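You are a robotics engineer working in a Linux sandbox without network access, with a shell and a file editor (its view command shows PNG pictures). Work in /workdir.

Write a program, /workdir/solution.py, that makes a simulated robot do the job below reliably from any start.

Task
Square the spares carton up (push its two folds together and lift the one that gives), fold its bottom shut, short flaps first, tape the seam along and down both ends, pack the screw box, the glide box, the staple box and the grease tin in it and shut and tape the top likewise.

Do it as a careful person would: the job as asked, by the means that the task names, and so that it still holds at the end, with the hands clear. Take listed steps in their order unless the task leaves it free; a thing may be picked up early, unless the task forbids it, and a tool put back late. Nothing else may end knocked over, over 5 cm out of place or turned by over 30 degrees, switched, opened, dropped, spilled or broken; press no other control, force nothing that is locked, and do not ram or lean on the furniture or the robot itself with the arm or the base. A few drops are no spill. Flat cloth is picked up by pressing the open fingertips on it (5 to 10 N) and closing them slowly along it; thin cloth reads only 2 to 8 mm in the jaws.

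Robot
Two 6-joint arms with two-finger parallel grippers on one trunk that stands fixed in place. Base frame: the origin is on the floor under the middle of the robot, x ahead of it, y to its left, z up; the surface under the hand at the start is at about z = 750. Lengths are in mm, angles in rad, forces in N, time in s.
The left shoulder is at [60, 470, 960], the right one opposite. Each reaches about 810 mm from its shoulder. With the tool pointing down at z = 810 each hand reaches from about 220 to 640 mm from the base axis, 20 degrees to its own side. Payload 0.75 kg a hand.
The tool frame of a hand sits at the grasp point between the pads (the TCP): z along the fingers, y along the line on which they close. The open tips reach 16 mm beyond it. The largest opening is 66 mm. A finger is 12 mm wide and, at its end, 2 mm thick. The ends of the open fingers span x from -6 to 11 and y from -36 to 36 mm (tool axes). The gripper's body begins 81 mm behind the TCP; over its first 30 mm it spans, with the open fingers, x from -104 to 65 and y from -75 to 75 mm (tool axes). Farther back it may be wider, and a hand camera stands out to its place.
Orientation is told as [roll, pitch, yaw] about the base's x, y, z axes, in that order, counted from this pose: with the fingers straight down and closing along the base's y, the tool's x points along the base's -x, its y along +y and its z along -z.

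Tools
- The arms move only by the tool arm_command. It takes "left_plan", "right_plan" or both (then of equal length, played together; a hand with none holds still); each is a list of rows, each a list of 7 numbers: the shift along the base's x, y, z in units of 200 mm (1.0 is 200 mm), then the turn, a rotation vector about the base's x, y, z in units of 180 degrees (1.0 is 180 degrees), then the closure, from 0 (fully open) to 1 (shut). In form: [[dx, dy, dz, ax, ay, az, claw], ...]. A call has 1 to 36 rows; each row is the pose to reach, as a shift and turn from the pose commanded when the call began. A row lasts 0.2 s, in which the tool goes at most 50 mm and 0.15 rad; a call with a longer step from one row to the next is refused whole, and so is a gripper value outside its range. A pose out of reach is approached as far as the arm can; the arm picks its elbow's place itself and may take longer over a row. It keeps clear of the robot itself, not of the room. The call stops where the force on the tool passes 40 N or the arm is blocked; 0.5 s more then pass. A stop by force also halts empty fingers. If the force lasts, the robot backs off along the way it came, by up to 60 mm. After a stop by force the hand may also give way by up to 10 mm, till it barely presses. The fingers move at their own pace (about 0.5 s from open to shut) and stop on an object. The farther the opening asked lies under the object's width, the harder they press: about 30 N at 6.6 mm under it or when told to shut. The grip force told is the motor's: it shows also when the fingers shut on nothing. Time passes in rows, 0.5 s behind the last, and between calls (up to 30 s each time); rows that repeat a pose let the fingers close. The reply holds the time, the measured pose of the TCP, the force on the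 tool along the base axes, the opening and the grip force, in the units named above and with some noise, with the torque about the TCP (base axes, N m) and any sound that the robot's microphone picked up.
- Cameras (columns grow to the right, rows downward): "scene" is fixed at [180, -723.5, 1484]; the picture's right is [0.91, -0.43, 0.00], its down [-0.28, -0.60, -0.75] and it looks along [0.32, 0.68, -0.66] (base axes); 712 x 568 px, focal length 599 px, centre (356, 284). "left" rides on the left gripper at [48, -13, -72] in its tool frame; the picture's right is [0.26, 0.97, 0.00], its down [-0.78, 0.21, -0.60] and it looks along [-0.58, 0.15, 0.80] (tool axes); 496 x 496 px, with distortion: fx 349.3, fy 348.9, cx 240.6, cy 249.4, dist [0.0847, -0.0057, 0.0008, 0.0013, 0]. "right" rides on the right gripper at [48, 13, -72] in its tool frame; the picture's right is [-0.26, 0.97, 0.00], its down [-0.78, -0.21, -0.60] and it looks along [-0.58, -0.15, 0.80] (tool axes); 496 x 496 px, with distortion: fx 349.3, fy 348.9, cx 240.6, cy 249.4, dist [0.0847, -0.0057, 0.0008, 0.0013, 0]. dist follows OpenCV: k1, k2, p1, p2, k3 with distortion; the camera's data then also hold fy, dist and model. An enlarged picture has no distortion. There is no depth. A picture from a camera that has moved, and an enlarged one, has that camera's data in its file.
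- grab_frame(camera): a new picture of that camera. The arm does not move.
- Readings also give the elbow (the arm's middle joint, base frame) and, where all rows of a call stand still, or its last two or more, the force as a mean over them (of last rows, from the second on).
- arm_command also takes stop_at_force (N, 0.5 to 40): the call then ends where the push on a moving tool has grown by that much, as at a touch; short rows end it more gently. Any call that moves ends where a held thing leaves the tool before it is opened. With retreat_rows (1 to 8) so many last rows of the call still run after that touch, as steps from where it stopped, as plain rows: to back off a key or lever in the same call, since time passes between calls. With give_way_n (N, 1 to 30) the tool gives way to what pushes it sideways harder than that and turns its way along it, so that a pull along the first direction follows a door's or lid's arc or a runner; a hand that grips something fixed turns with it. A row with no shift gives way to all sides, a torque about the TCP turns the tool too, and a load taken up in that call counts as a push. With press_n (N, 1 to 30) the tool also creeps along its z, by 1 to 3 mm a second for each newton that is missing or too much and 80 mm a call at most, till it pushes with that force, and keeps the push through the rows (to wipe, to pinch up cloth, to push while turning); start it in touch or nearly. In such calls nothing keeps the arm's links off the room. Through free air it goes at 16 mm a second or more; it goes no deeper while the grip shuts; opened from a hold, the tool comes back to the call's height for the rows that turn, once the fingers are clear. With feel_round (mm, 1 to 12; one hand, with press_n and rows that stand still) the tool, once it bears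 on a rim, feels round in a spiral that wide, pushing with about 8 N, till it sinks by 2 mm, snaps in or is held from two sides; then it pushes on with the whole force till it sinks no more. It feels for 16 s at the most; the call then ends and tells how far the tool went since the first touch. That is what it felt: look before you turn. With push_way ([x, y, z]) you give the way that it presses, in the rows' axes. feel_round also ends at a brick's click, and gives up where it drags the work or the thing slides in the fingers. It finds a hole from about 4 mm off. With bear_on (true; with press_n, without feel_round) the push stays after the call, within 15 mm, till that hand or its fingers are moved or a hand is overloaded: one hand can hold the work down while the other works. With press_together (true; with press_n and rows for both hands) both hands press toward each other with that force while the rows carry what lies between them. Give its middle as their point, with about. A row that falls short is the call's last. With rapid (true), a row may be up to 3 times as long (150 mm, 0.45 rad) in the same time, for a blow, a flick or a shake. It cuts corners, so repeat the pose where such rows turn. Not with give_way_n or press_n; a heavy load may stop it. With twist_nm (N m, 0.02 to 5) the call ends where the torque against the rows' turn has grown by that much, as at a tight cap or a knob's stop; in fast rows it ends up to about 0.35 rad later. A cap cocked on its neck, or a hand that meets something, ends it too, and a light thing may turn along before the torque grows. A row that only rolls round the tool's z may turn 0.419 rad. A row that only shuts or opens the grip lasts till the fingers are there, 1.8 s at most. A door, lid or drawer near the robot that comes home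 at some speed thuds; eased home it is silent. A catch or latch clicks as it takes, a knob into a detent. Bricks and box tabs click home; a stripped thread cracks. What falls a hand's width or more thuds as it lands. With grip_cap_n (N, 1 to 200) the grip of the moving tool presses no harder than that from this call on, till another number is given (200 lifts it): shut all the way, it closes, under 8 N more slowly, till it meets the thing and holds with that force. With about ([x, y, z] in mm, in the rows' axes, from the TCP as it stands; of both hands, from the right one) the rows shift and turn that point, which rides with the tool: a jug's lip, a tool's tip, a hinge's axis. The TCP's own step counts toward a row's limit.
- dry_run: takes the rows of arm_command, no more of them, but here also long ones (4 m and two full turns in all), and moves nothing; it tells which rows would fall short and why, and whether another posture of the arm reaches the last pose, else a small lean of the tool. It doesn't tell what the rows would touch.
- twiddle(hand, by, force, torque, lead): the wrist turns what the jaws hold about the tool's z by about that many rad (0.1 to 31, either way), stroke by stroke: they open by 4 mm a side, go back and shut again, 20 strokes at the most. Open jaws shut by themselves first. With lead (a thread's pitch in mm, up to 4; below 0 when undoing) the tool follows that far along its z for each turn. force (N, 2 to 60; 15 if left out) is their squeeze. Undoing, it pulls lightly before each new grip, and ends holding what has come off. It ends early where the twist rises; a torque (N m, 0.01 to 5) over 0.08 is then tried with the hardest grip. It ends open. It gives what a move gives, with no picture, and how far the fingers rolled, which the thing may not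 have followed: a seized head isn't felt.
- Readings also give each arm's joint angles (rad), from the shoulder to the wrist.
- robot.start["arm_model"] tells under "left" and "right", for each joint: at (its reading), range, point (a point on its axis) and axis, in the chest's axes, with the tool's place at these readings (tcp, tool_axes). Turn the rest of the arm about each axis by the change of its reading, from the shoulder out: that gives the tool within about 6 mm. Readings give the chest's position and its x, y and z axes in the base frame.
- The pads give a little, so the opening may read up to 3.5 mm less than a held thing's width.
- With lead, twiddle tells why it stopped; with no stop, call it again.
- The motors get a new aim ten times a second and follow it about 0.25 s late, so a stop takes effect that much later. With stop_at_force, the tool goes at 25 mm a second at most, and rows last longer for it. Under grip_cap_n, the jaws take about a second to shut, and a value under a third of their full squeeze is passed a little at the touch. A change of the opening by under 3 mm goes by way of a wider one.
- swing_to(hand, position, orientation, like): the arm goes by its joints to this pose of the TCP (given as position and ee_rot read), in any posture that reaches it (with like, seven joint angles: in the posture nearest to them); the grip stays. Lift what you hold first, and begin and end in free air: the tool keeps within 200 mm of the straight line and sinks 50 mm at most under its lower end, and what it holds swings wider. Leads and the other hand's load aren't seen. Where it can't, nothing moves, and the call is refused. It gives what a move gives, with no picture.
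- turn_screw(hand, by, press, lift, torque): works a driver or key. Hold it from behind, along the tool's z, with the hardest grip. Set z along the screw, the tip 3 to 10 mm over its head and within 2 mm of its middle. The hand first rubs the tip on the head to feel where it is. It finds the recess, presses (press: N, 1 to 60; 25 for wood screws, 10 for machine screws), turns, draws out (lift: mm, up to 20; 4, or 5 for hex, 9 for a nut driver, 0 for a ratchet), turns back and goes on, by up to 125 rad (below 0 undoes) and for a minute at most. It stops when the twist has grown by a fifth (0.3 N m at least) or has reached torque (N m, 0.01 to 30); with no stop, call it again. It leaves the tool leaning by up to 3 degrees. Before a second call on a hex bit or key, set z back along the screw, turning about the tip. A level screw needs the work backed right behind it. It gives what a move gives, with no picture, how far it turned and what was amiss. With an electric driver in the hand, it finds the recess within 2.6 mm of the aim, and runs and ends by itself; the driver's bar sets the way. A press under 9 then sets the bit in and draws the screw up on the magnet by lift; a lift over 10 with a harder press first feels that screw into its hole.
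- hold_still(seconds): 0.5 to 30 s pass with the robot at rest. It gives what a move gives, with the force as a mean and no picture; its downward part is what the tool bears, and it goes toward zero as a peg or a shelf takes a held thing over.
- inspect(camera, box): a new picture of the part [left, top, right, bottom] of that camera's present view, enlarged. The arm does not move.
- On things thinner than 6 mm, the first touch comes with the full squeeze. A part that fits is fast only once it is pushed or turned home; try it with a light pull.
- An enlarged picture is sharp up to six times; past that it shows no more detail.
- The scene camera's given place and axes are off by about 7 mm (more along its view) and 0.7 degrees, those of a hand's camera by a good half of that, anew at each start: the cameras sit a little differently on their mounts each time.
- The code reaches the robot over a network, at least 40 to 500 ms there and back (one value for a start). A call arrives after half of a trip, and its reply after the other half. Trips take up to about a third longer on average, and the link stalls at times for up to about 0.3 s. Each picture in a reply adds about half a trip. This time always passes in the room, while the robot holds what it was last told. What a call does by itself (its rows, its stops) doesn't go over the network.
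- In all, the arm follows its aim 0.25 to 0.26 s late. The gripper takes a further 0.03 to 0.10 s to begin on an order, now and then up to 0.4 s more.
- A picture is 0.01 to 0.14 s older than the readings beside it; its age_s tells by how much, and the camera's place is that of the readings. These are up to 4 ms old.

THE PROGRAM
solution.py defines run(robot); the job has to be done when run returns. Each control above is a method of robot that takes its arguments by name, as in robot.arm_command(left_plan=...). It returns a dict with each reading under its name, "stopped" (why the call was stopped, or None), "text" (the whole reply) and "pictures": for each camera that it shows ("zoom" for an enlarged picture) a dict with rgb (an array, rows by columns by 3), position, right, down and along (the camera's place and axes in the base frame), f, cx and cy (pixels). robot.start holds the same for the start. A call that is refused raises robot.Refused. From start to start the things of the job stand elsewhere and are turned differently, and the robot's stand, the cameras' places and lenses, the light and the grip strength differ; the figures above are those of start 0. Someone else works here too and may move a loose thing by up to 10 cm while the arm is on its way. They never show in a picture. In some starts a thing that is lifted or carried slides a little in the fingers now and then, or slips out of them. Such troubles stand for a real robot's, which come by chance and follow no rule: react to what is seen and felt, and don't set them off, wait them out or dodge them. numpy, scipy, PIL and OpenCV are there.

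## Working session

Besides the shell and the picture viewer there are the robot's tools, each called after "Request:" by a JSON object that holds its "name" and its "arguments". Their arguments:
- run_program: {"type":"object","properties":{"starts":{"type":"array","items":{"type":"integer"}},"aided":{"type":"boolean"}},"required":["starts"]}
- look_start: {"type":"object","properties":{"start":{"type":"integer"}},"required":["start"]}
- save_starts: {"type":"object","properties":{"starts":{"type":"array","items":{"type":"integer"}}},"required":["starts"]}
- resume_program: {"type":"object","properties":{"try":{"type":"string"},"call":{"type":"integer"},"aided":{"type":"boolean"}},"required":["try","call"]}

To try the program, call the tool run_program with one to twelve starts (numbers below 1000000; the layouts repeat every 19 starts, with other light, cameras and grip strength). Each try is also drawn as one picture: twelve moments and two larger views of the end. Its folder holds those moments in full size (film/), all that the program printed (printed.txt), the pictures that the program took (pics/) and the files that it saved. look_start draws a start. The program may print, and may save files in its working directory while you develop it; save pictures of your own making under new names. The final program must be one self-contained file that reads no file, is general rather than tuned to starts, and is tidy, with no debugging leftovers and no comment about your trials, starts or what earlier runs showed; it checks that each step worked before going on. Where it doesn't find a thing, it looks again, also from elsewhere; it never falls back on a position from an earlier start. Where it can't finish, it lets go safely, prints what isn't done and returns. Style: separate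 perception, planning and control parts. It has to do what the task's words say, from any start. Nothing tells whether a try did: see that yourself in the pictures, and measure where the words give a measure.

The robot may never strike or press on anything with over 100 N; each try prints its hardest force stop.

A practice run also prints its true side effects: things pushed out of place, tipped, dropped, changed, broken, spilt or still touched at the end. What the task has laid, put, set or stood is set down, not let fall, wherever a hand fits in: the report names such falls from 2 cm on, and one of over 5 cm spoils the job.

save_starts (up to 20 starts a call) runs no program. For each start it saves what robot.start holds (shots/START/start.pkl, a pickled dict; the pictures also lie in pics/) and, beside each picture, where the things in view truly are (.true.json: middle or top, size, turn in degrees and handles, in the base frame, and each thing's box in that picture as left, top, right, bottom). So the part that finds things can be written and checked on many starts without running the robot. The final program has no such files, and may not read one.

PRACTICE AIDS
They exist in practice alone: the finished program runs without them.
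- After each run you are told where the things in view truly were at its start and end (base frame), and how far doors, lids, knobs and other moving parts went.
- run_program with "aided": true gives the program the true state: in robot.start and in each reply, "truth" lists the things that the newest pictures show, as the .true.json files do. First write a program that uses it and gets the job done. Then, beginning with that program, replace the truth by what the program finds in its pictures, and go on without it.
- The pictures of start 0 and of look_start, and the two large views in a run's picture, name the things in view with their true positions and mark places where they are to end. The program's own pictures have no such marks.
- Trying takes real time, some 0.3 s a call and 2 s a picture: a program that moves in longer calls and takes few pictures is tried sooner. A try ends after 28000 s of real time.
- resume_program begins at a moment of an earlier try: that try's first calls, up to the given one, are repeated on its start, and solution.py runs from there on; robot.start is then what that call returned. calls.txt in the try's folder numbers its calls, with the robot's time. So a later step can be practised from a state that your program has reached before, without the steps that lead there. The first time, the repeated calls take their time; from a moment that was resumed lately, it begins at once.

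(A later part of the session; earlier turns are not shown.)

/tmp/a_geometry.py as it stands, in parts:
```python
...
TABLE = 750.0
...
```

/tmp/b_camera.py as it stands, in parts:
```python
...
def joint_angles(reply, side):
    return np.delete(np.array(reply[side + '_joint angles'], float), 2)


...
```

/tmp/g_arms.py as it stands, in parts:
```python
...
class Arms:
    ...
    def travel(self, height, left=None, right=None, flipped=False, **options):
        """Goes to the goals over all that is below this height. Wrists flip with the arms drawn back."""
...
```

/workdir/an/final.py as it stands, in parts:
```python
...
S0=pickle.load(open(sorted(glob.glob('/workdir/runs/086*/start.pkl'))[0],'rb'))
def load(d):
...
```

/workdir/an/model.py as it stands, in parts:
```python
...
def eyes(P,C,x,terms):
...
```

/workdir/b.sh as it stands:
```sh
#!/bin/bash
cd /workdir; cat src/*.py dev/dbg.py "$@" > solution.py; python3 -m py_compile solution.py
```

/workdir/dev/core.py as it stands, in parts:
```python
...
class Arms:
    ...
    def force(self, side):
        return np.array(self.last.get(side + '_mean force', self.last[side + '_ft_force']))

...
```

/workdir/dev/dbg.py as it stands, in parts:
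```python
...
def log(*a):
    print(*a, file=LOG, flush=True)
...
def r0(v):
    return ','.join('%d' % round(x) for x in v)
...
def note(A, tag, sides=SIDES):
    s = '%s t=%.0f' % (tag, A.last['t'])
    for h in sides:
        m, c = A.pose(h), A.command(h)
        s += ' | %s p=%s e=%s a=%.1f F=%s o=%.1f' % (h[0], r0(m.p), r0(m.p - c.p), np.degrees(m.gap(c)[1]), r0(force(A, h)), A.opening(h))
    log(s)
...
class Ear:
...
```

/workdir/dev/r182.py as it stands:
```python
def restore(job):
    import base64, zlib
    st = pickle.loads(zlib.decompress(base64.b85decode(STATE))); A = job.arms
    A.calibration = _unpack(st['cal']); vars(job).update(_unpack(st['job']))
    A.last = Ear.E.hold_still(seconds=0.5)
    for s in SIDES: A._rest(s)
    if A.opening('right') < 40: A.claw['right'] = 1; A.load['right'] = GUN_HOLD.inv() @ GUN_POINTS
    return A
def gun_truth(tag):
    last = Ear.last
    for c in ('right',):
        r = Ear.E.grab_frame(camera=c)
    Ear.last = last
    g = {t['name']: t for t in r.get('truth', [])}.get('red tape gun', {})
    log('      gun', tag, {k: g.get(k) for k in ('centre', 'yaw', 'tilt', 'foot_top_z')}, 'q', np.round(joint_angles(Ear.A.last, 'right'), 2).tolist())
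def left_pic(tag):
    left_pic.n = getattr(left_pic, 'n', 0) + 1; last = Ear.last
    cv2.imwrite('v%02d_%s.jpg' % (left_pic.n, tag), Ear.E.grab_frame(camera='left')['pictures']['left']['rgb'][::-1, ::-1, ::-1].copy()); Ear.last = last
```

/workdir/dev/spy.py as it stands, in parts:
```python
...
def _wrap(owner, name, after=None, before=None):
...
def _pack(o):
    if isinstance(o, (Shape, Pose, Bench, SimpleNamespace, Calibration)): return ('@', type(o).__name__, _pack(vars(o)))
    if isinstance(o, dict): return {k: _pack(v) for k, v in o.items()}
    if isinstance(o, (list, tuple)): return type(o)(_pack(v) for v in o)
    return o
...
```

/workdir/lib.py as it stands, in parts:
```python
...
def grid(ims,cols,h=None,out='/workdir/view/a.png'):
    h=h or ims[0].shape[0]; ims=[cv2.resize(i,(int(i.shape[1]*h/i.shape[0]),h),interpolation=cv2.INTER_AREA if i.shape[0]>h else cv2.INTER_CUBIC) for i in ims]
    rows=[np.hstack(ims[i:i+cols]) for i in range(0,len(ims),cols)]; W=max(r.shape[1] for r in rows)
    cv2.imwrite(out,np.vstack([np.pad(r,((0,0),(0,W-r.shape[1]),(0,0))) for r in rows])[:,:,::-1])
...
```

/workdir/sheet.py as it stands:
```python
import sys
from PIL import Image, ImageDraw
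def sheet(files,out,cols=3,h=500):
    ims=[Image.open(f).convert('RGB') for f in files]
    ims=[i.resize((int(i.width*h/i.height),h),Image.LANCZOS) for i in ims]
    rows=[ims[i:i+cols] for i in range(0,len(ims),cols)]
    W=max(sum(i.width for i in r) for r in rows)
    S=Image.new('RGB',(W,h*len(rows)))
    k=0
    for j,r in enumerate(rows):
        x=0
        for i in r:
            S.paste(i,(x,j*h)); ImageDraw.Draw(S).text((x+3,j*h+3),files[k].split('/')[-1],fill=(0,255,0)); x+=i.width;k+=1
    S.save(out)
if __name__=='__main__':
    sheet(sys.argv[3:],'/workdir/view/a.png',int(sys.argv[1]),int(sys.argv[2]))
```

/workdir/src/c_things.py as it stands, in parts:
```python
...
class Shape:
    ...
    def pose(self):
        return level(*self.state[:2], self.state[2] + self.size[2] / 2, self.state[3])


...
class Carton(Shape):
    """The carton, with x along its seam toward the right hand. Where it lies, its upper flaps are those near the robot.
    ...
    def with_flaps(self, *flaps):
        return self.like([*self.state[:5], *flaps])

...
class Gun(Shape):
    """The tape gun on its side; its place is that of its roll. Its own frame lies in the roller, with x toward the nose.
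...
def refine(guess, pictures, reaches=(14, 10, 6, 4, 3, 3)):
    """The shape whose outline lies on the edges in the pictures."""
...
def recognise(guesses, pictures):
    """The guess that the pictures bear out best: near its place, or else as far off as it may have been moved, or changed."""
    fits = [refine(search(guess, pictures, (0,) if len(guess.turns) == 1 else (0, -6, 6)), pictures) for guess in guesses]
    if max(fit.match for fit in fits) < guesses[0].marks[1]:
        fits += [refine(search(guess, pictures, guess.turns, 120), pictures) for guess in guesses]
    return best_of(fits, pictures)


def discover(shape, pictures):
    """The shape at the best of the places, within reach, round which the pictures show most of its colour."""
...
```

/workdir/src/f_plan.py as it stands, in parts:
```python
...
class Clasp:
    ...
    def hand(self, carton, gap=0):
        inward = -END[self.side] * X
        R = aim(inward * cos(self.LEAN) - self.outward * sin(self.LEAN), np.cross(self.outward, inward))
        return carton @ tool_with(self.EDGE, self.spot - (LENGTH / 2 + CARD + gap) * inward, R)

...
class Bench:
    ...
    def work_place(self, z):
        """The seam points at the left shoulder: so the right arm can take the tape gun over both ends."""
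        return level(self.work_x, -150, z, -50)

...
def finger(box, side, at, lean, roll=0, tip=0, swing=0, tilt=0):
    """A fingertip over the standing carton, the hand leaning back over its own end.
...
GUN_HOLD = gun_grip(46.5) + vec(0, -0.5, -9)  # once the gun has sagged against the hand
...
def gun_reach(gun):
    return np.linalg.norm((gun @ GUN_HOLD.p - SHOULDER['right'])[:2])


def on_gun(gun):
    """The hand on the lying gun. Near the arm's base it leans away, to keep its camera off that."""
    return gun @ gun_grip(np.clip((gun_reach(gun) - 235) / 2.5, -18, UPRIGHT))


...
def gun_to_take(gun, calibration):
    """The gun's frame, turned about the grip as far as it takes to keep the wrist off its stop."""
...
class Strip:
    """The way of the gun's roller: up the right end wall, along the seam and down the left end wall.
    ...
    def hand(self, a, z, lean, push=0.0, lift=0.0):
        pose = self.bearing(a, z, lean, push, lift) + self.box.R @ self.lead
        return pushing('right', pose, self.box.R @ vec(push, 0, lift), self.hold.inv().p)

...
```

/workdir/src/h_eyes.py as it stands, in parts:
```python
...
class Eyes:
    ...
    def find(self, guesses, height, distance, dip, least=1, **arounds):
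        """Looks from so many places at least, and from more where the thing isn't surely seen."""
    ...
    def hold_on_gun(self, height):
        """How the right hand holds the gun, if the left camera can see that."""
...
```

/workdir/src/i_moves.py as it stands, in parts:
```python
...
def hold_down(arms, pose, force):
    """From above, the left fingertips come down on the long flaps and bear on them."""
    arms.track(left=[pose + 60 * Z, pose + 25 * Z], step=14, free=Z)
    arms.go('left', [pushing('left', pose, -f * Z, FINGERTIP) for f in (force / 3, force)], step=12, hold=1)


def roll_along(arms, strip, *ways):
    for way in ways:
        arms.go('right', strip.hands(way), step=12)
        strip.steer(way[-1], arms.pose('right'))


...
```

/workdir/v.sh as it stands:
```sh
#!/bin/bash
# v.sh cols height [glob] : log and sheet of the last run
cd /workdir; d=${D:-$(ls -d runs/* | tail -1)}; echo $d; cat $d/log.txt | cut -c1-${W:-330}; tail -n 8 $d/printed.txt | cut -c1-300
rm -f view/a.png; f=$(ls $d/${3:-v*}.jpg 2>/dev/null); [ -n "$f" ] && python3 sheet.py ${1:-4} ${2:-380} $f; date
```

View /workdir/view/f123.png

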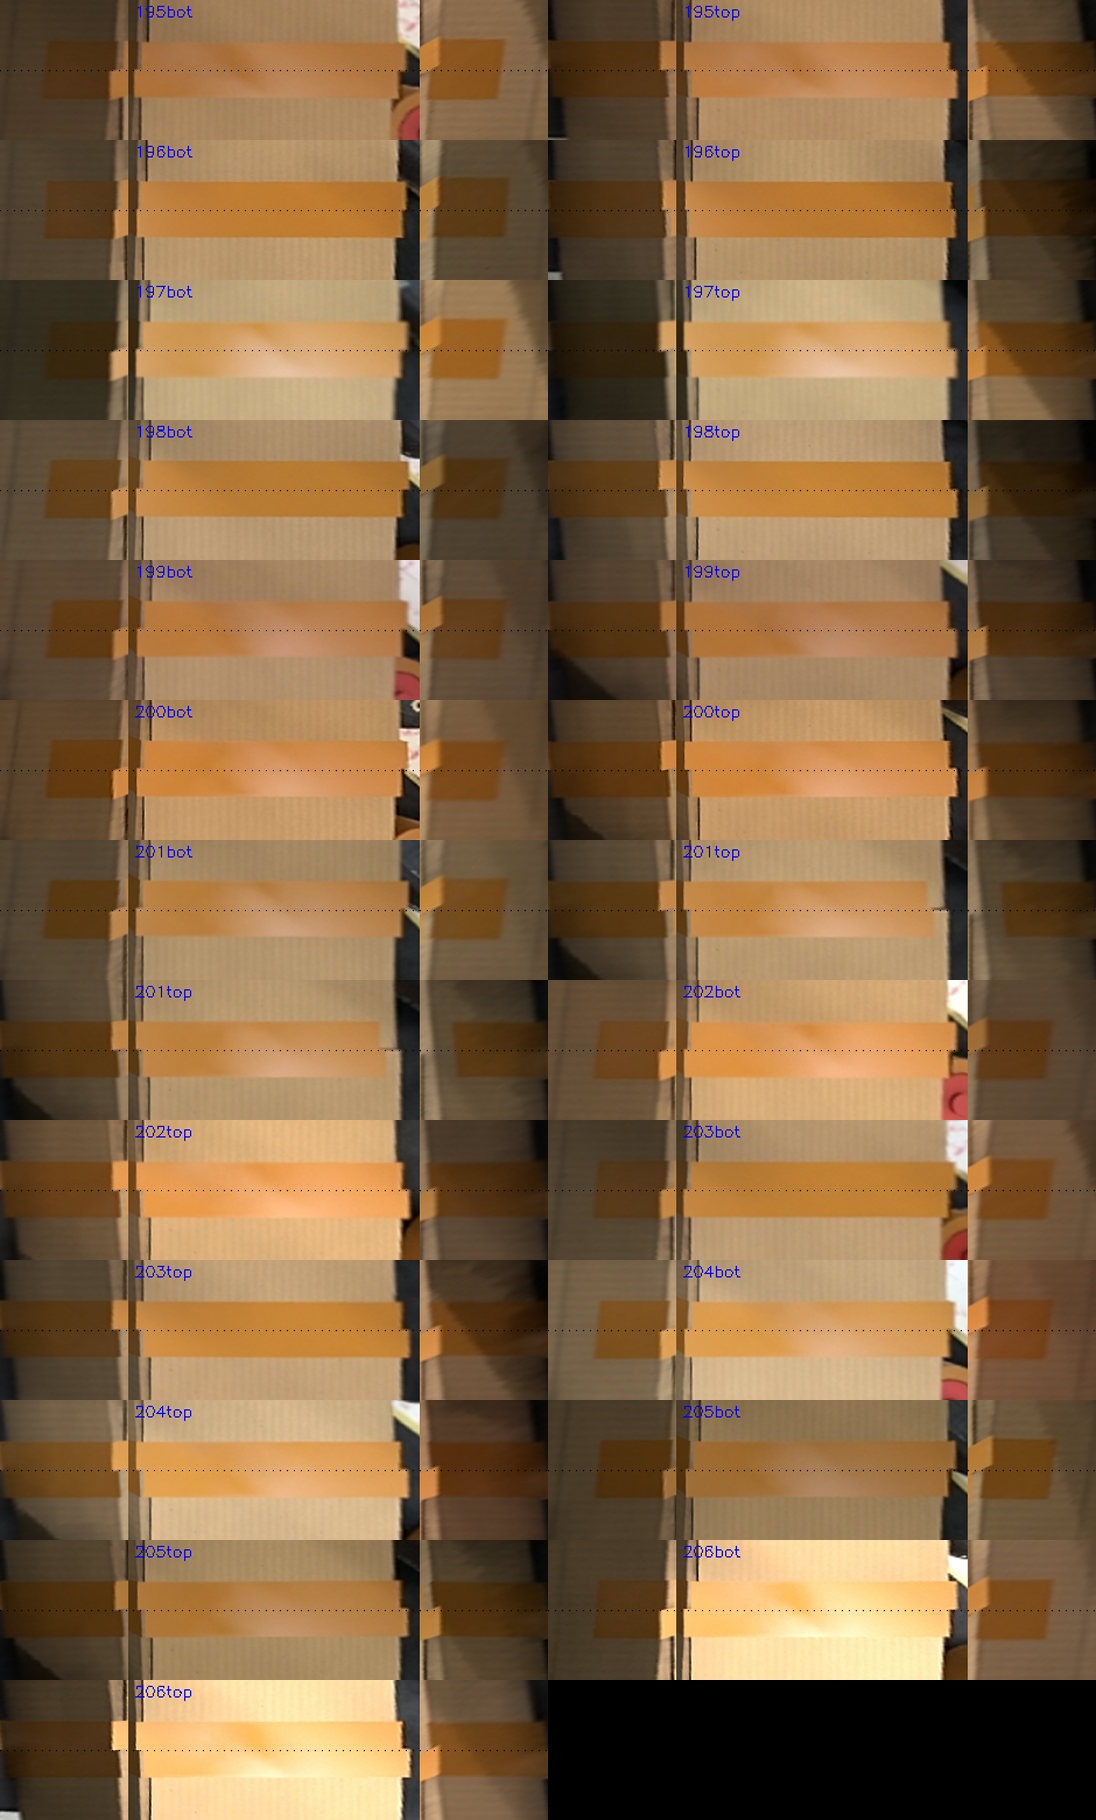

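View /workdir/view/i123.png

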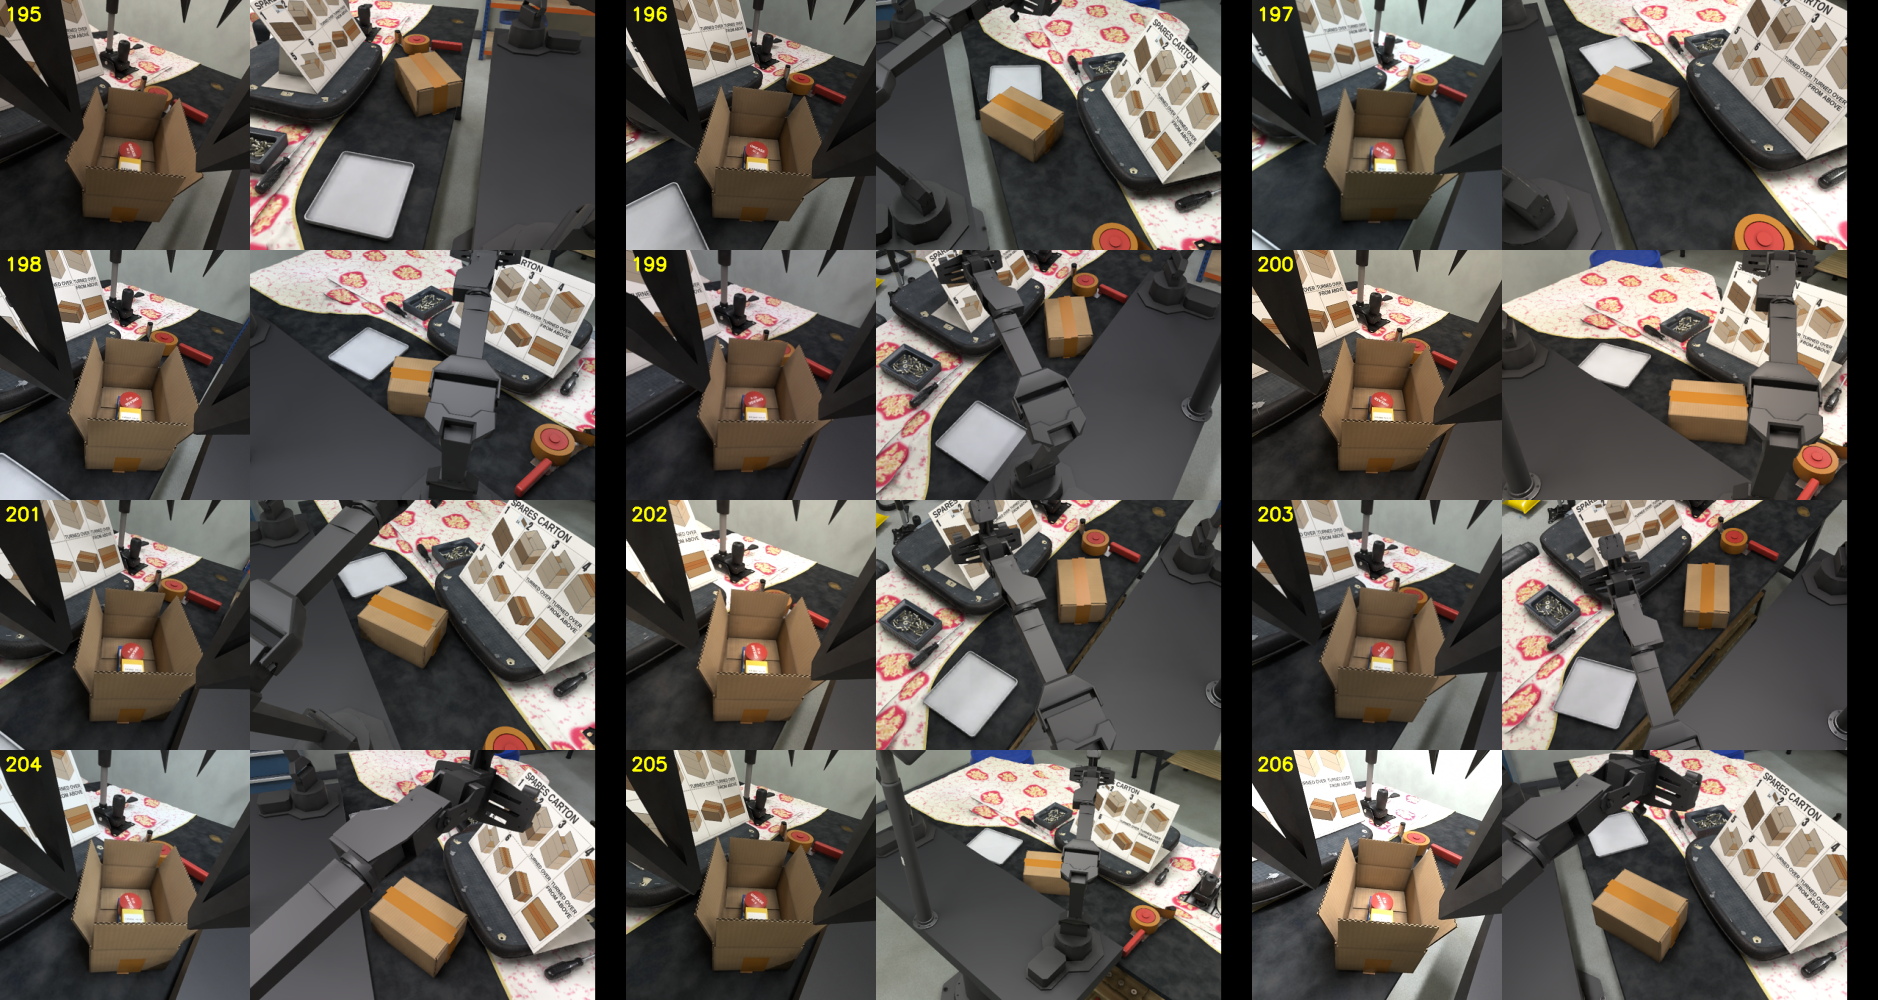

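```bash
cd /workdir; sed -n 280,312p src/f_plan.py; grep -n "def tape_cover" -A26 src/c_things.py; cat src/h_eyes.py; ls an dev; grep -n "grab_frame" runs/123_start201/calls.txt | tail -32 | tr '\n' ';'
```

```text
        gun = gun.turned(gun.R[:, 1], 1.5, gun.p)
        grip = gun @ self.hold.p
        torque = np.cross(gun.p - grip, force + 2.0 * Z) @ gun.R[:, 2] / 1000
        play = self.PLAY[1 if torque < 0 else -1]
        return gun.turned(gun.R @ play, -np.linalg.norm(play) * math.tanh(abs(torque) / 0.8), grip) @ self.hold

    def hand(self, a, z, lean, push=0.0, lift=0.0):
        pose = self.bearing(a, z, lean, push, lift) + self.box.R @ self.lead
        return pushing('right', pose, self.box.R @ vec(push, 0, lift), self.hold.inv().p)

    def steer(self, point, hand):
        """Leads the hand by what it has lagged at this way point, but for the way in which the roller presses."""
        roller = self.hold.inv().p
        lag = (self.bearing(*point) @ roller - hand @ roller) @ self.box.R
        self.lead = np.clip(self.lead + 0.7 * lag * (abs(point[3]) < 3, 1, abs(point[4]) < 3), -25, 25)

    def hands(self, way):
        way = np.array(way, float)
        return [self.hand(*point) for a, b in zip(way, way[1:])
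                for point in np.linspace(a, b, 2 + int(np.linalg.norm((b - a) * (1, 1, 2.5, 4, 2)) / 8))[1:]]


def inside_long_flap(box, side, angle, force=0.0):
    """The shut hand where it bends its long flap outward by this angle."""
    pose = finger(box, side, (-END[side] * 30 - 13, 72 + 60 * sin(angle), 48 + 60 * cos(angle)), 40)
    return pushing(side, pose, force * (box.R @ vec(0, -END[side] * cos(angle), -sin(angle))), FINGERTIP)


def item_grip(item, slant=0):
    """The hand on the item's top, in the item's frame: the jaws close across it, the hand leans back along it."""
    return Pose((0, 0, item.size[2] / 2 - 1), turn(Y, slant) @ turn(Z, 180) @ TOOL_DOWN)


330:def tape_cover(carton, pictures):
331-    """How much of the seam, on both its sides, and of the upper part of each end wall is less blue than the card beside it."""
332-    faces = [(Z, [(a, 0, 51.5) for a in range(-100, 101, 10)])]
333-    faces += [(end * X, [(end * (LENGTH / 2 + CARD), 0, z) for z in range(12, 41, 4)]) for end in (-1, 1)]
334-    cover = np.zeros(len(faces))
335-    for picture in pictures:
336-        rgb = cv2.GaussianBlur(picture.rgb.astype(np.float32), (0, 0), 1)
337-        blueness = np.where(picture.clear > 0, rgb[:, :, 2] / (rgb[:, :, 0] + 1), 0)
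338-        for i, (outward, line) in enumerate(faces):
339-            if unit(carton.pose.inv() @ picture.eye.p - np.mean(line, 0)) @ outward > 0.12:
340-                tape, card = (sample(blueness, picture.project(carton.pose @ (line + w * np.array([[Y], [-Y]])))) for w in (7, 52))
341-                cover[i] = max(cover[i], np.mean((0 < tape) & (tape < 0.87 * card.mean(0))))
342-    return cover
343-
344-
# ======================================================================================
# Control: looking
# ======================================================================================

class Eyes:
    """Takes the hands to where their cameras see a thing, and finds it. Height is that of the free air."""

    ANGLES = [(0, 1.0), (-22, 1.1), (10, 1.2)]  # how far round the thing each new look is, and how much farther off

    def __init__(self, arms):
        self.arms, self.pictures = arms, []

    def survey(self, height, shift=0.0):
        """Pictures of the table from many postures, to which the calibration is then fitted."""
        self.pictures = []
        for joints in SURVEY:
            self.arms.travel(height, *(forward(side, np.add(joints, shift)) for side in SIDES), claw=dict.fromkeys(SIDES, 0), hold=1)
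            self.pictures += [self.arms.look(side) for side in SIDES]
        self.arms.calibration.fit(self.pictures)
        return self.pictures

    def views(self, height, target, distance, dip, **arounds):
        goals = {side: viewpoint(side, self.arms.calibration.camera[side], target, distance, dip, around) for side, around in arounds.items()}
        self.arms.travel(height, **{side: lifted(goal, height, NOTHING) for side, goal in goals.items()}, claw=dict.fromkeys(goals, 0), hold=1)
        return [self.arms.look(side) for side in goals]

    def find(self, guesses, height, distance, dip, least=1, **arounds):
        """Looks from so many places at least, and from more where the thing isn't surely seen."""
        self.pictures, found = [], None
        for count, (more, farther) in enumerate(self.ANGLES, 1):
            target = (found or guesses[0]).pose.p
            self.pictures += self.views(height, target, distance * farther, dip, **{side: a + more for side, a in arounds.items()})
            found = recognise(guesses, self.pictures)
            if found and count >= least and (count > 1 or found.match > found.marks[1]):
                return found
        raise Unseen(f'the {guesses[0].name} was not found')

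    def look_about(self, shapes, height, side, places, earlier):
        """Looks at one place after the other, and adds to the earlier pictures, till several show all these things."""
        found, self.pictures = {}, list(earlier)
        for place in places:
            self.pictures += self.views(height, place, 400, 62, **{side: 0})
            found = {shape.name: discover(shape, self.pictures) for shape in shapes}
            if len(self.pictures) > 1 and all(found.values()):
                break
        return {name: shape for name, shape in found.items() if shape}

    def confirm(self, shape, side):
        """The thing as this hand sees it from where it is, provided that it is still in its place."""
        self.pictures = [self.arms.look(side)]
        seen = refine(shape, self.pictures)
        if seen.match < 0.8 * shape.marks[0] or shape.pose.gap(seen.pose)[0] > 14:
            raise Unseen(f'the {shape.name} is not where it was seen')
        return seen

    def hold_on_gun(self, height):
        """How the right hand holds the gun, if the left camera can see that."""
        guess = HeldGun(self.arms.pose('right'), GUN_HOLD)
        self.pictures = []
        for arounds in ((-25, 20), (0,)):
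            for around in arounds:
                self.pictures += self.views(height, guess.frame @ vec(-130, 45, 0), 340, 25, left=around)
            gun = best_of([refine(guess, self.pictures, (24, 16, 10, 6, 4, 3, 3))], self.pictures)
            if gun:
                return gun.hold
        return None


an:
049_start16.pkl
049_start5.pkl
ba.py
c_051_start7.pkl
c_052_start17.pkl
c_056_start0.pkl
c_057_start3.pkl
c_057_start6.pkl
c_070_start20.pkl
c_070_start21.pkl
c_070_start23.pkl
c_070_start24.pkl
c_070_start27.pkl
c_070_start28.pkl
c_070_start29.pkl
c_070_start31.pkl
c_070_start33.pkl
c_070_start34.pkl
cache.py
cal2.py
calls.py
design.py
disc.py
e_070_start20.pkl
e_070_start21.pkl
e_070_start23.pkl
e_070_start24.pkl
e_070_start27.pkl
e_070_start28.pkl
e_070_start29.pkl
e_070_start31.pkl
e_070_start33.pkl
e_070_start34.pkl
final.py
fit.py
fric.py
fric2.py
g1.py
gunfit.py
h182.py
h182b.py
inside.py
itemfit.py
lay.py
mk182.py
mk184.py
model.py
moved.py
picks.py
plans.py
roll.py
roll2.py
roll3.py
seat.py
st182.pkl
st184.pkl
stiff.py
tapes.py
tips.py
truth.py

dev:
box.py
c1.py
c2.py
core.py
dbg.py
drops.py
e1.py
e10.py
e11.py
e12.py
e13.py
e14.py
e15.py
e2.py
e3.py
e4.py
e5.py
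e6.py
e7.py
e8.py
e9.py
gunlib.py
j1.py
k1.py
k2.py
k3.py
k4.py
k5.py
k6.py
k7.py
kin.py
lost.py
probe.py
r182.py
s1.py
s2.py
slid.py
spy.py
sq.py
st182.py
st184.py
sweep.py
t.py
tape.py
w182.py
x1.py
x2.py
x_tape.py
405:405 887.0 s grab_frame;408:408 895.7 s grab_frame;411:411 900.3 s grab_frame;429:429 934.5 s grab_frame;432:432 938.8 s grab_frame;450:450 965.2 s grab_frame;452:452 969.5 s grab_frame;453:453 970.0 s grab_frame;469:469 998.5 s grab_frame;513:513 1057.9 s grab_frame;514:514 1058.4 s grab_frame;516:516 1066.2 s grab_frame;519:519 1075.2 s grab_frame;529:529 1102.9 s grab_frame;531:531 1106.6 s grab_frame;533:533 1110.2 s grab_frame;565:565 1191.8 s grab_frame;567:567 1195.4 s grab_frame;578:578 1227.0 s grab_frame;579:579 1227.4 s grab_frame;581:581 1232.9 s grab_frame;582:582 1233.3 s grab_frame;584:584 1240.7 s grab_frame;587:587 1249.5 s grab_frame;596:596 1276.0 s grab_frame;598:598 1279.8 s grab_frame;600:600 1283.3 s grab_frame;632:632 1364.2 s grab_frame;634:634 1367.6 s grab_frame;645:645 1398.0 s grab_frame;646:646 1398.5 s grab_frame;648:648 1406.3 s grab_frame;
```

```bash
cd /workdir; sed -n '/^def _save/,/^def _tlog/p' dev/spy.py | cut -c1-260; cat dev/dbg.py | cut -c1-220; ls -t an | head -5
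```

```text
def _save(job, name, *a):
    st = {'step': name, 'job': _pack({k: v for k, v in vars(job).items() if k not in ('arms', 'eyes', 'troubles', 'steps')}),
          'arms': _pack({k: v for k, v in vars(job.arms).items() if k != 'robot' and k != 'last'}), 'last': {k: v for k, v in job.arms.last.items() if k not in ('pictures', 'truth')}, 'truth': dict(TRUTH)}
    pickle.dump(st, open('state_%d.pkl' % Ear.calls, 'wb'))
_wrap(Job, 'attempt', before=_save)
def resume(job, blob, call):
    import base64, zlib
    st = pickle.loads(zlib.decompress(base64.b85decode(blob))); Ear.calls = call
    vars(job).update(_unpack(st['job'])); vars(job.arms).update(_unpack(st['arms'])); job.arms.last = st['last']; TRUTH.update(st['truth'])
    steps = job.steps(); steps = steps[[s[0] for s in steps].index(st['step']):]
    steps = steps[:G.get('STEPS', 99)]; job.steps = lambda: list(steps)
    job.arms.astray = set(getattr(job.arms, 'astray', ()))
    job.run()
Job.TRIES = 3
def true_gun(G0):
    from scipy.optimize import least_squares
    g = TRUTH['red tape gun']
    def make(x): return Pose(G0.p + x[:3], spin(x[3:] / 100) @ G0.R)
    def res(x):
        T = make(x); yaw = math.radians(g['yaw'])
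        return np.r_[T @ vec(-141.5, 50.5, 0) - g['centre'], T @ vec(-234.5, 33, 0) - g['handles'][0], math.degrees(math.acos(T.R[2, 2])) - g['tilt'],
                     57 * (T.R[1, 0] * math.cos(yaw) - T.R[0, 0] * math.sin(yaw)), x[3:] * .03]
    return make(least_squares(res, np.zeros(6)).x)
def _tlog(out, S, point, hand):
import pickle
LOG = open('log.txt', 'w')
def log(*a):
    print(*a, file=LOG, flush=True)
def r1(v):
    return np.round(np.asarray(v, float), 1).tolist()
def r0(v):
    return ','.join('%d' % round(x) for x in v)
def force(A, s): return np.array(A.last.get(s + '_mean force', A.last[s + '_ft_force']))
def note(A, tag, sides=SIDES):
    s = '%s t=%.0f' % (tag, A.last['t'])
    for h in sides:
        m, c = A.pose(h), A.command(h)
        s += ' | %s p=%s e=%s a=%.1f F=%s o=%.1f' % (h[0], r0(m.p), r0(m.p - c.p), np.degrees(m.gap(c)[1]), r0(force(A, h)), A.opening(h))
    log(s)
TRUTH = {}
class Ear:
    A = None; calls = 0
    def __init__(self, robot):
        self.r = robot; self.start = dict(robot.start); self.Refused = robot.Refused; Ear.E = self
        Ear.take(robot.start)
        if 'START' in globals(): self.start = pickle.loads(__import__('zlib').decompress(__import__('base64').b85decode(START)))
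        pickle.dump(self.start, open('start.pkl', 'wb'))
    @staticmethod
    def take(r): TRUTH.update({t['name'].replace('spares carton ', ''): t for t in r.get('truth', [])})
    def __getattr__(self, name):
        f = getattr(self.r, name)
        def call(**k):
            out = Ear.last = f(**k); Ear.take(out); Ear.calls += 1
            rec = {a: b for a, b in out.items() if a != 'text'}
            if 'pictures' in rec: rec['pictures'] = {n: {**p, 'rgb': cv2.imencode('.png', p['rgb'])[1]} for n, p in rec['pictures'].items()}
            with open('rec.pkl', 'ab') as fh:
                pickle.dump((name, k, rec, {s: (c.p, c.R) for s, c in Ear.A.sent.items()}, Ear.A.calibration.errors), fh)
            for l in out['text'].split('\n'):
                if l.startswith('heard'): log('      ~', '%.1f' % out['t'], l)
            if out.get('stopped'): log('      ! stopped', '%.1f' % out['t'], str(out['stopped'])[:120])
            for key in out:
                if 'out of reach' in key: log('      ! ', key, str(out[key])[:100])
            return out
        return call
def scene(tag=''):
    scene.n = getattr(scene, 'n', 0) + 1
    cv2.imwrite('v%02d_%s.jpg' % (scene.n, tag), Ear.E.grab_frame(camera='scene')['pictures']['scene']['rgb'][:, :, ::-1], [1, 92])
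st184.pkl
mk184.py
h182b.py
h182.py
st182.pkl
```

```bash
cd /workdir; cat an/mk184.py; cat an/lib.py 2>/dev/null | head -20; cat py; ls runs/123_start201/pics | grep png | tail -28 | tr '\n' ' '; sed -n 526,568p runs/123_start201/calls.txt | tr '\n' ';'
```

```text
from lib import *
import zlib,base64
exec(open('/workdir/an/final.py').read().split("def ortho")[0])
sp=open('/workdir/dev/spy.py').read(); exec(sp[sp.index('def _pack'):sp.index('def _unpack')])
P,B=load('/workdir/runs/119_start184'); by={p.call:p for p in P}; C=load.C
w=B.work_place(800)
c=recognise([Carton(*w.p[:2],-50,False,False,90,(88,88,47,47))],[by[161],by[162]]); print('carton',c.state,c.match)
for n in (164,201):
    g=discover(Gun(0,0,TABLE,0,0),[by[n]]); print(n,g and (g.state,round(g.match,2)))
    if n==164: gun=g
gun=refine(gun,[by[168]]); home=gun_to_take(gun.frame,C); print(home.p,home.yaw,on_gun(home).p)
st=dict(cal=_pack(C),job=_pack(dict(carton=c,bench=B,gun=gun,gun_home=home)))
pickle.dump(st,open('/workdir/an/st184.pkl','wb'))
S=dict(S0); S['pictures']={k:{a:b for a,b in v.items() if a!='rgb'} for k,v in S['pictures'].items()}; S.pop('truth',None)
enc=lambda o: repr(base64.b85encode(zlib.compress(pickle.dumps(o))))
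open('/workdir/dev/st184.py','w').write(f"START = {enc(S)}\nSTATE = {enc(st)}\n")
#!/bin/bash
cd /workdir; PYTHONPATH=/workdir:$PYTHONPATH exec python3 "$@"
483_right.png 502_right.png 504_left.png 505_right.png 521_right.png 566_left.png 567_right.png 570_right.png 573_right.png 583_left.png 585_left.png 587_left.png 621_left.png 623_left.png 634_left.png 635_right.png 637_left.png 638_right.png 641_right.png 644_right.png 653_left.png 655_left.png 657_left.png 690_left.png 692_left.png 704_left.png 705_right.png 707_right.png 526 1096.8 s arm_command;527 1100.0 s arm_command;528 1102.6 s arm_command;529 1102.9 s grab_frame;530 1106.3 s arm_command;531 1106.6 s grab_frame;532 1109.9 s arm_command;533 1110.2 s grab_frame;534 1115.0 s arm_command;535 1117.9 s arm_command;536 1119.1 s arm_command;537 1120.5 s arm_command;538 1122.5 s arm_command;539 1124.3 s arm_command;540 1125.8 s arm_command;541 1127.6 s arm_command;542 1130.0 s arm_command;543 1135.0 s arm_command;544 1136.7 s arm_command;545 1138.9 s arm_command;546 1140.7 s arm_command;547 1145.3 s arm_command;548 1149.2 s arm_command;549 1150.4 s arm_command;550 1152.0 s arm_command;551 1153.4 s arm_command;552 1155.4 s arm_command;553 1162.9 s arm_command;554 1164.7 s arm_command;555 1166.2 s arm_command;556 1167.8 s arm_command;557 1169.4 s arm_command;558 1171.0 s arm_command;559 1172.8 s arm_command;560 1174.8 s arm_command;561 1177.4 s arm_command;562 1184.8 s arm_command;563 1188.1 s arm_command;564 1191.5 s arm_command;565 1191.8 s grab_frame;566 1195.1 s arm_command;567 1195.4 s grab_frame;568 1201.3 s arm_command;
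```

```bash
cd /workdir; cat > an/mk201.py <<'E'
from lib import *
import zlib,base64
exec(open('/workdir/an/final.py').read().split("def ortho")[0])
sp=open('/workdir/dev/spy.py').read(); exec(sp[sp.index('def _pack'):sp.index('def _unpack')])
P,B=load('/workdir/runs/123_start201'); by={p.call:p for p in P}; C=load.C
w=B.work_place(800)
c=recognise([Carton(*w.p[:2],-50,False,True,90,(70,88,47,47))],[by[566],by[567]]); print('carton',np.round(c.state,1),c.match)
for n in ((587,),(634,635),(637,638),(657,),(704,705)):
    d=recognise([c,c.with_flaps(90,90,90,90)],[by[i] for i in n]); print(n,np.round(d.state,1),d.match)
gun=discover(Gun(0,0,TABLE,0,0),[by[570]])
gun=refine(gun,[by[573]]); home=gun_to_take(gun.frame,C); print(home.p,home.yaw,on_gun(home).p,gun_reach(home))
st=dict(cal=_pack(C),job=_pack(dict(carton=c,bench=B,gun=gun,gun_home=home)))
pickle.dump(st,open('/workdir/an/st201.pkl','wb'))
S=dict(S0); S['pictures']={k:{a:b for a,b in v.items() if a!='rgb'} for k,v in S['pictures'].items()}; S.pop('truth',None)
enc=lambda o: repr(base64.b85encode(zlib.compress(pickle.dumps(o))))
open('/workdir/dev/st201.py','w').write(f"START = {enc(S)}\nSTATE = {enc(st)}\n")
grid([by[n].rgb for n in (583,585,587,653,655,657,635,705)],4,460)
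E
./py an/mk201.py
```

```text
carton [ 329.6 -148.1  749.   -54.2   91.6   75.3   88.    47.5   47.7] 0.8346990842519878
(587,) [ 329.1 -146.1  750.5  -54.2   92.3   73.5   87.9   46.6   47.9] 0.8417882844805717
(634, 635) [ 329.6 -148.1  749.6  -54.3   91.7   90.    90.    89.9   89.9] 0.7516119113187973
(637, 638) [ 329.1 -148.   749.6  -54.1   91.8   90.    90.    89.8   89.9] 0.8382473107088696
(657,) [ 328.9 -145.9  751.1  -54.1   92.3   90.    90.    89.9   90.2] 0.8840017089285113
(704, 705) [ 329.7 -148.3  749.8  -54.2   91.8   90.    90.    89.9   89.9] 0.7807771118397409
[ 505.93 -639.07  779.3 ] -1.9918189898824505 [ 307.19 -599.14  775.3 ] 279.11107286911414
```

View /workdir/view/a.png

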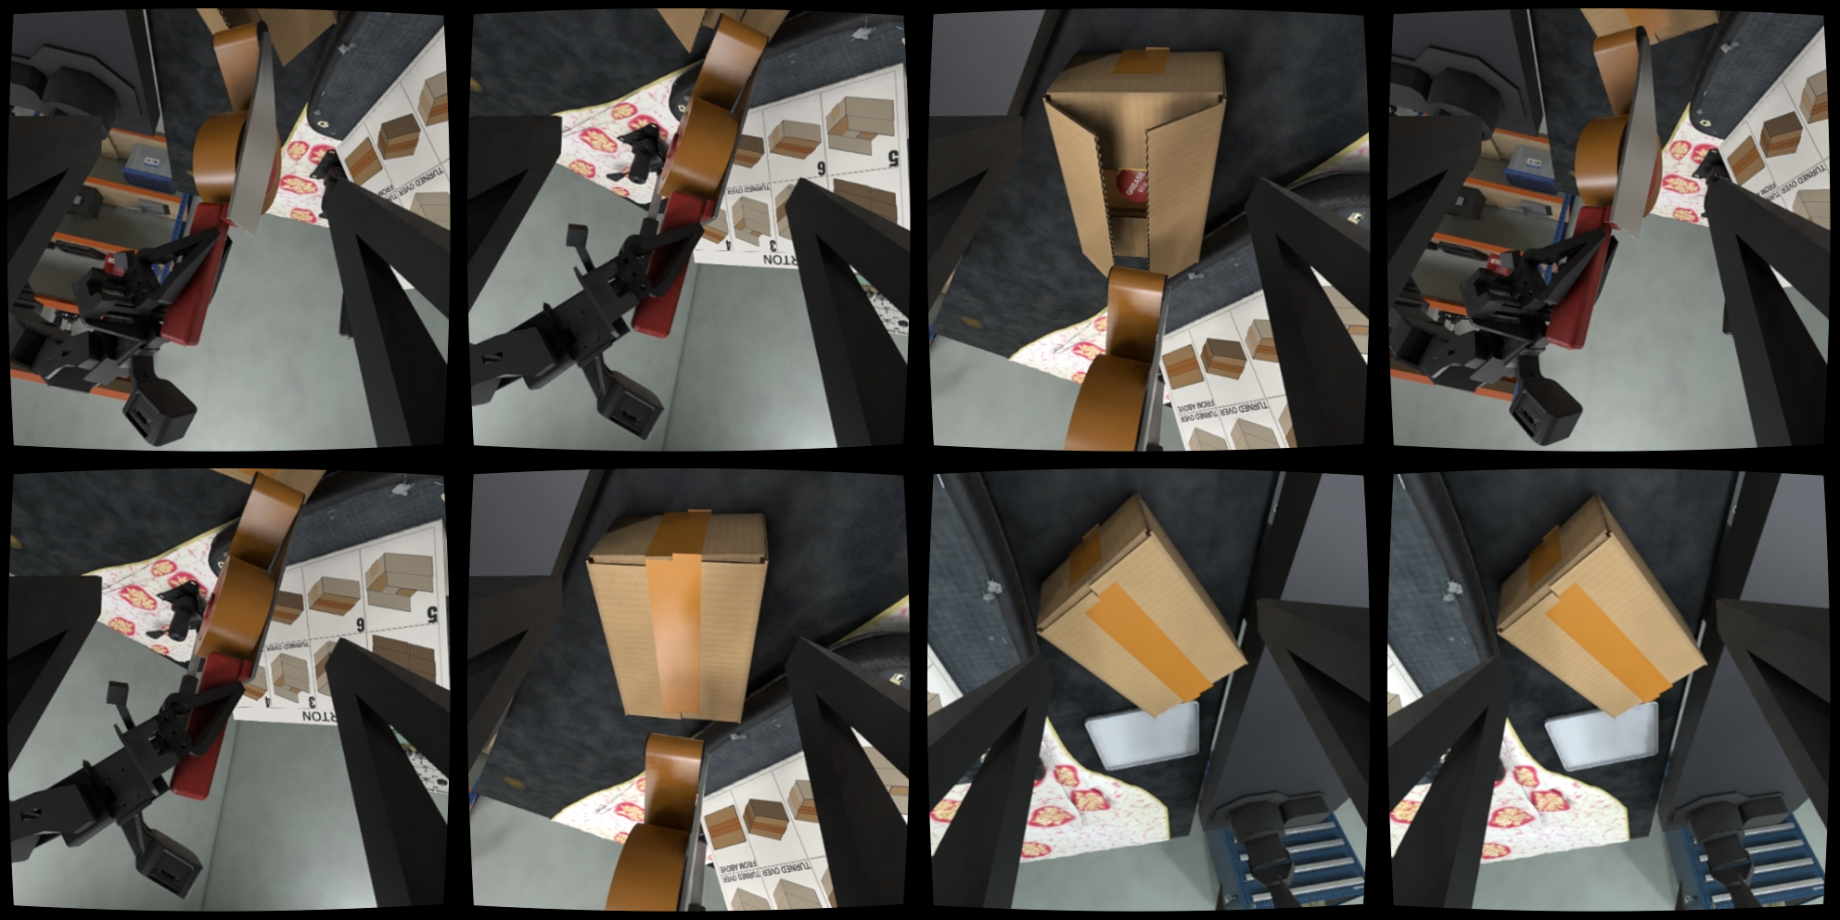

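```bash
cd /workdir; cat > /tmp/w.py <<'E'
TLOG = 2
_wrap(Strip, 'steer', lambda *a: note(Ear.A, '        ', ['right']) or log('            F', r0(force(Ear.A, 'right') @ Ear.job.carton.pose.R), 'q', np.round(joint_angles(Ear.A.last, 'right'), 3).tolist()))
def main(job):
    A = restore(job); note(A, 'start'); gun_truth('')
    strip = Strip(job.carton.pose, GUN_HOLD)
    A.travel(job.height, right=strip.hand(*strip.ABOVE), hold=1)
    strip.hold = job.eyes.hold_on_gun(job.height)
    job.eyes.find([job.carton], job.height, 400, 52, left=0)
    A.travel(job.height, right=strip.hand(*strip.NEAR[0]))
    ahead = finger(strip.box, 'left', (25, 0, strip.TOP), 44)
    A.travel(job.height, left=ahead + 85 * Z, claw={'left': 0})
    hold_down(A, ahead, 16)
    roll_along(A, strip, strip.NEAR[:2], strip.NEAR[1:], strip.UP[:2], strip.UP[1:3], strip.UP[2:], strip.OVER[:2], strip.OVER[1:])
E
./b.sh dev/spy.py dev/st201.py dev/r182.py /tmp/w.py; grep -n "def pushing" -B3 -A16 src/*.py | cut -d- -f3- | cut -c1-170
```

```text
    return min(stops, abs(q[4]) - 0.1, (603 - stretch(side, pose)) / 100)


src/a_geometry.py:176:def pushing(side, pose, force, spot=(0, 0, 0)):
    """The command under which the soft arm, held at this pose, pushes with this force at this spot of the tool."""
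    q = posture(side, pose)
    at = forward(side, q) @ spot
    torque = vec(*((forward(side, q + 1e-4 * e) @ spot - at) @ force / 0.1 for e in np.eye(6)))
    q = q + torque / STIFFNESS
    return forward(side, np.r_[q[0], min(q[1], JOINT_RANGE[1, 1]), max(q[2], 0.3), q[3:]])
```

Request:
{"name": "resume_program", "arguments": {"try": "123_start201", "call": 533, "aided": true}}

```text
start 201: the program ran to its end; ended at 1166 s after 47 calls; force stops 0; side effects: carton back top is still touched; carton front top is still touched; tape gun is still touched; picture: runs/124_start201/film.png
truly, at the start (base frame, mm): spares carton middle [370.0, -106.0, 752.0], turned -92.0 degrees; screw box middle [384.0, 136.0, 771.0], turned 96.0 degrees; spares carton inside top [328.0, -105.0, 828.0], turned -92.0 degrees; glide box middle [270.0, 216.0, 781.0], turned 96.0 degrees; staple box middle [372.0, 227.0, 768.0], turned 96.0 degrees; grease tin middle [280.0, 125.0, 774.0], turned 96.0 degrees; picking tray middle [327.0, 176.0, 757.0], turned 96.0 degrees; spares carton left bottom flap middle [289.0, -69.0, 758.0], turned to 0.0 degrees (shut 90.0, open 0.0); spares carton front bottom flap middle [284.0, -104.0, 752.0], turned to 0.0 degrees (shut 90.0, open 0.0); spares carton left wall middle [371.0, -71.0, 758.0], turned to 2.0 degrees (shut 90.0, open 0.0); screw middle [536.0, -26.0, 821.0], turned -90.0 degrees; spares carton back bottom flap middle [280.0, -253.0, 761.0], turned to 0.0 degrees (shut 90.0, open 0.0); spares carton left top flap middle [454.0, -73.0, 758.0], turned to 0.0 degrees (shut 90.0, open 0.0); spares carton front top flap middle [457.0, -109.0, 752.0], turned to 0.0 degrees (shut 90.0, open 0.0); spares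 carton back wall middle [366.0, -256.0, 761.0], turned to 178.0 degrees (shut 90.0, open 0.0); cross-head screwdriver middle [566.0, 150.0, 764.0], turned -95.0 degrees
truly, at the end (base frame, mm): grease tin middle [327.0, -150.0, 810.0], turned 97.0 degrees; spares carton left top flap middle [286.0, -89.0, 844.0], turned to 90.0 degrees (shut 90.0, open 0.0); spares carton front top flap middle [357.0, -125.0, 848.0], turned to 90.3 degrees (shut 90.0, open 0.0); spares carton back top flap middle [297.0, -174.0, 848.0], turned to 90.3 degrees (shut 90.0, open 0.0); red tape gun middle [403.0, -257.0, 1004.0], turned -42.0 degrees; spares carton back wall middle [266.0, -196.0, 800.0], turned to 92.3 degrees (shut 90.0, open 0.0); spares carton right top flap middle [369.0, -211.0, 844.0], turned to 90.0 degrees (shut 90.0, open 0.0); spares carton right wall middle [392.0, -241.0, 800.0], turned to 87.7 degrees (shut 90.0, open 0.0); screw middle [536.0, -26.0, 821.0], turned -90.0 degrees; carton leaflet middle [670.0, -260.0, 963.0], turned -90.0 degrees; picking tray middle [327.0, 176.0, 757.0], turned 96.0 degrees; chair seat middle [728.0, -218.0, 790.0], turned -90.0 degrees; screw middle [640.0, 119.0, 769.0], turned -159.0 degrees; screw middle [642.0, 125.0, 766.0], turned -45.0 degrees; cross-head screwdriver middle [566.0, 150.0, 764.0], turned -95.0 degrees; screw middle [657.0, 128.0, 771.0], turned 26.0 degrees
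truly, parts that move: spares carton left bottom flap turns from 90 (shut) to 0 (open) degrees: 0 at the start, 0 to 159.4 on the way, 89.7 at the end; spares carton front bottom flap turns from 90 (shut) to 0 (open) degrees: 0 at the start, 0 to 90.4 on the way, 90 at the end; spares carton left wall turns from 90 (shut) to 0 (open) degrees: 2 at the start, 2 to 135 on the way, 87.7 at the end; spares carton back bottom flap turns from 90 (shut) to 0 (open) degrees: 0 at the start, 0 to 90.4 on the way, 90 at the end; spares carton left top flap turns from 90 (shut) to 0 (open) degrees: 0 at the start, 0 to 92.1 on the way, 90 at the end; spares carton front top flap turns from 90 (shut) to 0 (open) degrees: 0 at the start, -39.9 to 90.3 on the way, 90.3 at the end; spares carton back wall turns from 90 (shut) to 0 (open) degrees: 178 at the start, 45 to 178 on the way, 92.3 at the end; spares carton back top flap turns from 90 (shut) to 0 (open) degrees: 0 at the start, -41.4 to 90.3 on the way, 90.3 at the end
```

```bash
cd /workdir; W=220 ./v.sh 4 380; cat src/*.py > solution.py
```

```text
runs/124_start201
start t=1112 | l p=255,25,1054 e=0,0,0 a=0.0 F=0,-1,3 o=66.1 | r p=371,-184,1156 e=0,0,0 a=0.0 F=3,2,-5 o=21.8
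      gun  {'centre': [372.0, -200.0, 1090.0], 'yaw': 50.0, 'tilt': 94, 'foot_top_z': [934.0, 1246.0]} q [0.78, -0.24, 1.7, -0.12, 0.94, 0.27]
    hold [-6.6, 4.4, 5.3, -2.2, -2.8, -0.6] m=0.54 d=0.7 first m=0.54 n=1 o=21.8 t=1125 c=11
      true [-4.5, 2.4, 1.3] [-1.6, -3.6, 0.2]
    see carton [329,-146,751,-54,92,74,88,46,47] m=0.86 d=0.4 Sc | true 327,-150,800 yaw -54 ltf89 ftf48 lw88 btf49 rtf89 lbf90 fbf90 rbf90 t=1129 c=14
     want 143,2,-25 read 144,-6,-31 TRUE 144,-9,-34 lean 26 y0 t-1 slip -1,0,-1 box 0,-3,1 -0.3 L -3,2,19
         t=1144 | r p=485,-364,991 e=-2,-2,-6 a=1.3 F=1,-1,1 o=21.8
            F 1,0,1 q [-0.089, 0.094, 1.925, 0.993, 1.014, -1.028]
     want 128,2,-38 read 130,4,-33 TRUE 130,0,-35 lean 26 y0 t-2 slip -2,0,-1 box 0,-3,1 -0.3 L -3,1,18
         t=1146 | r p=482,-349,988 e=0,-3,0 a=0.4 F=10,-2,1 o=21.8
            F 7,7,1 q [-0.051, 0.084, 1.955, 1.025, 0.969, -1.03]
      ~ 1149.7 heard: rip
     want 101,6,-26 read 101,12,-22 TRUE 125,3,-38 lean 24 y2 t-3 slip -5,-1,7 box 0,-3,1 -0.3 L -4,1,20
         t=1150 | r p=475,-337,987 e=10,-20,2 a=5.5 F=0,-6,7 o=24.1
            F 5,-4,7 q [-0.045, 0.082, 2.0, 1.127, 0.976, -1.042]
     want 100,6,-1 read 95,5,-5 TRUE 126,-14,-26 lean 22 y8 t-2 slip -10,-4,9 box 0,-3,1 -0.3 L -4,2,20
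         t=1153 | r p=470,-336,1002 e=8,-17,-6 a=5.1 F=6,-4,-12 o=25.0
            F 7,2,-12 q [-0.044, 0.054, 1.974, 1.08, 1.018, -0.962]
     want 103,6,19 read 92,8,23 TRUE 121,-15,3 lean 23 y8 t-2 slip -11,-4,9 box 0,-3,1 -0.3 L -1,0,19
         t=1156 | r p=470,-335,1029 e=4,-8,-4 a=1.9 F=4,-2,-7 o=25.0
            F 4,2,-7 q [-0.038, 0.014, 1.927, 1.033, 1.052, -0.848]
     want 110,3,37 read 102,0,35 TRUE 111,-7,29 lean 22 y1 t-2 slip -4,0,2 box 0,-3,1 -0.3 L -3,0,19
         t=1159 | r p=459,-326,1060 e=0,-2,-4 a=0.9 F=3,0,-10 o=22.5
            F 2,2,-10 q [0.031, -0.08, 1.89, 0.871, 1.023, -0.742]
      ~ 1164.6 heard: snap, rip
     want 84,8,19 read 83,5,12 TRUE 83,-2,10 lean -1 y2 t-0 slip -3,0,0 box 0,-3,1 -0.3 L -2,1,20
         t=1165 | r p=405,-235,1070 e=0,-1,-7 a=1.3 F=8,5,-1 o=21.9
            F 1,10,-1 q [0.569, -0.229, 1.958, 0.066, 0.721, -0.054]
END t=1165 c=47
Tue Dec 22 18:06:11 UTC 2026
```

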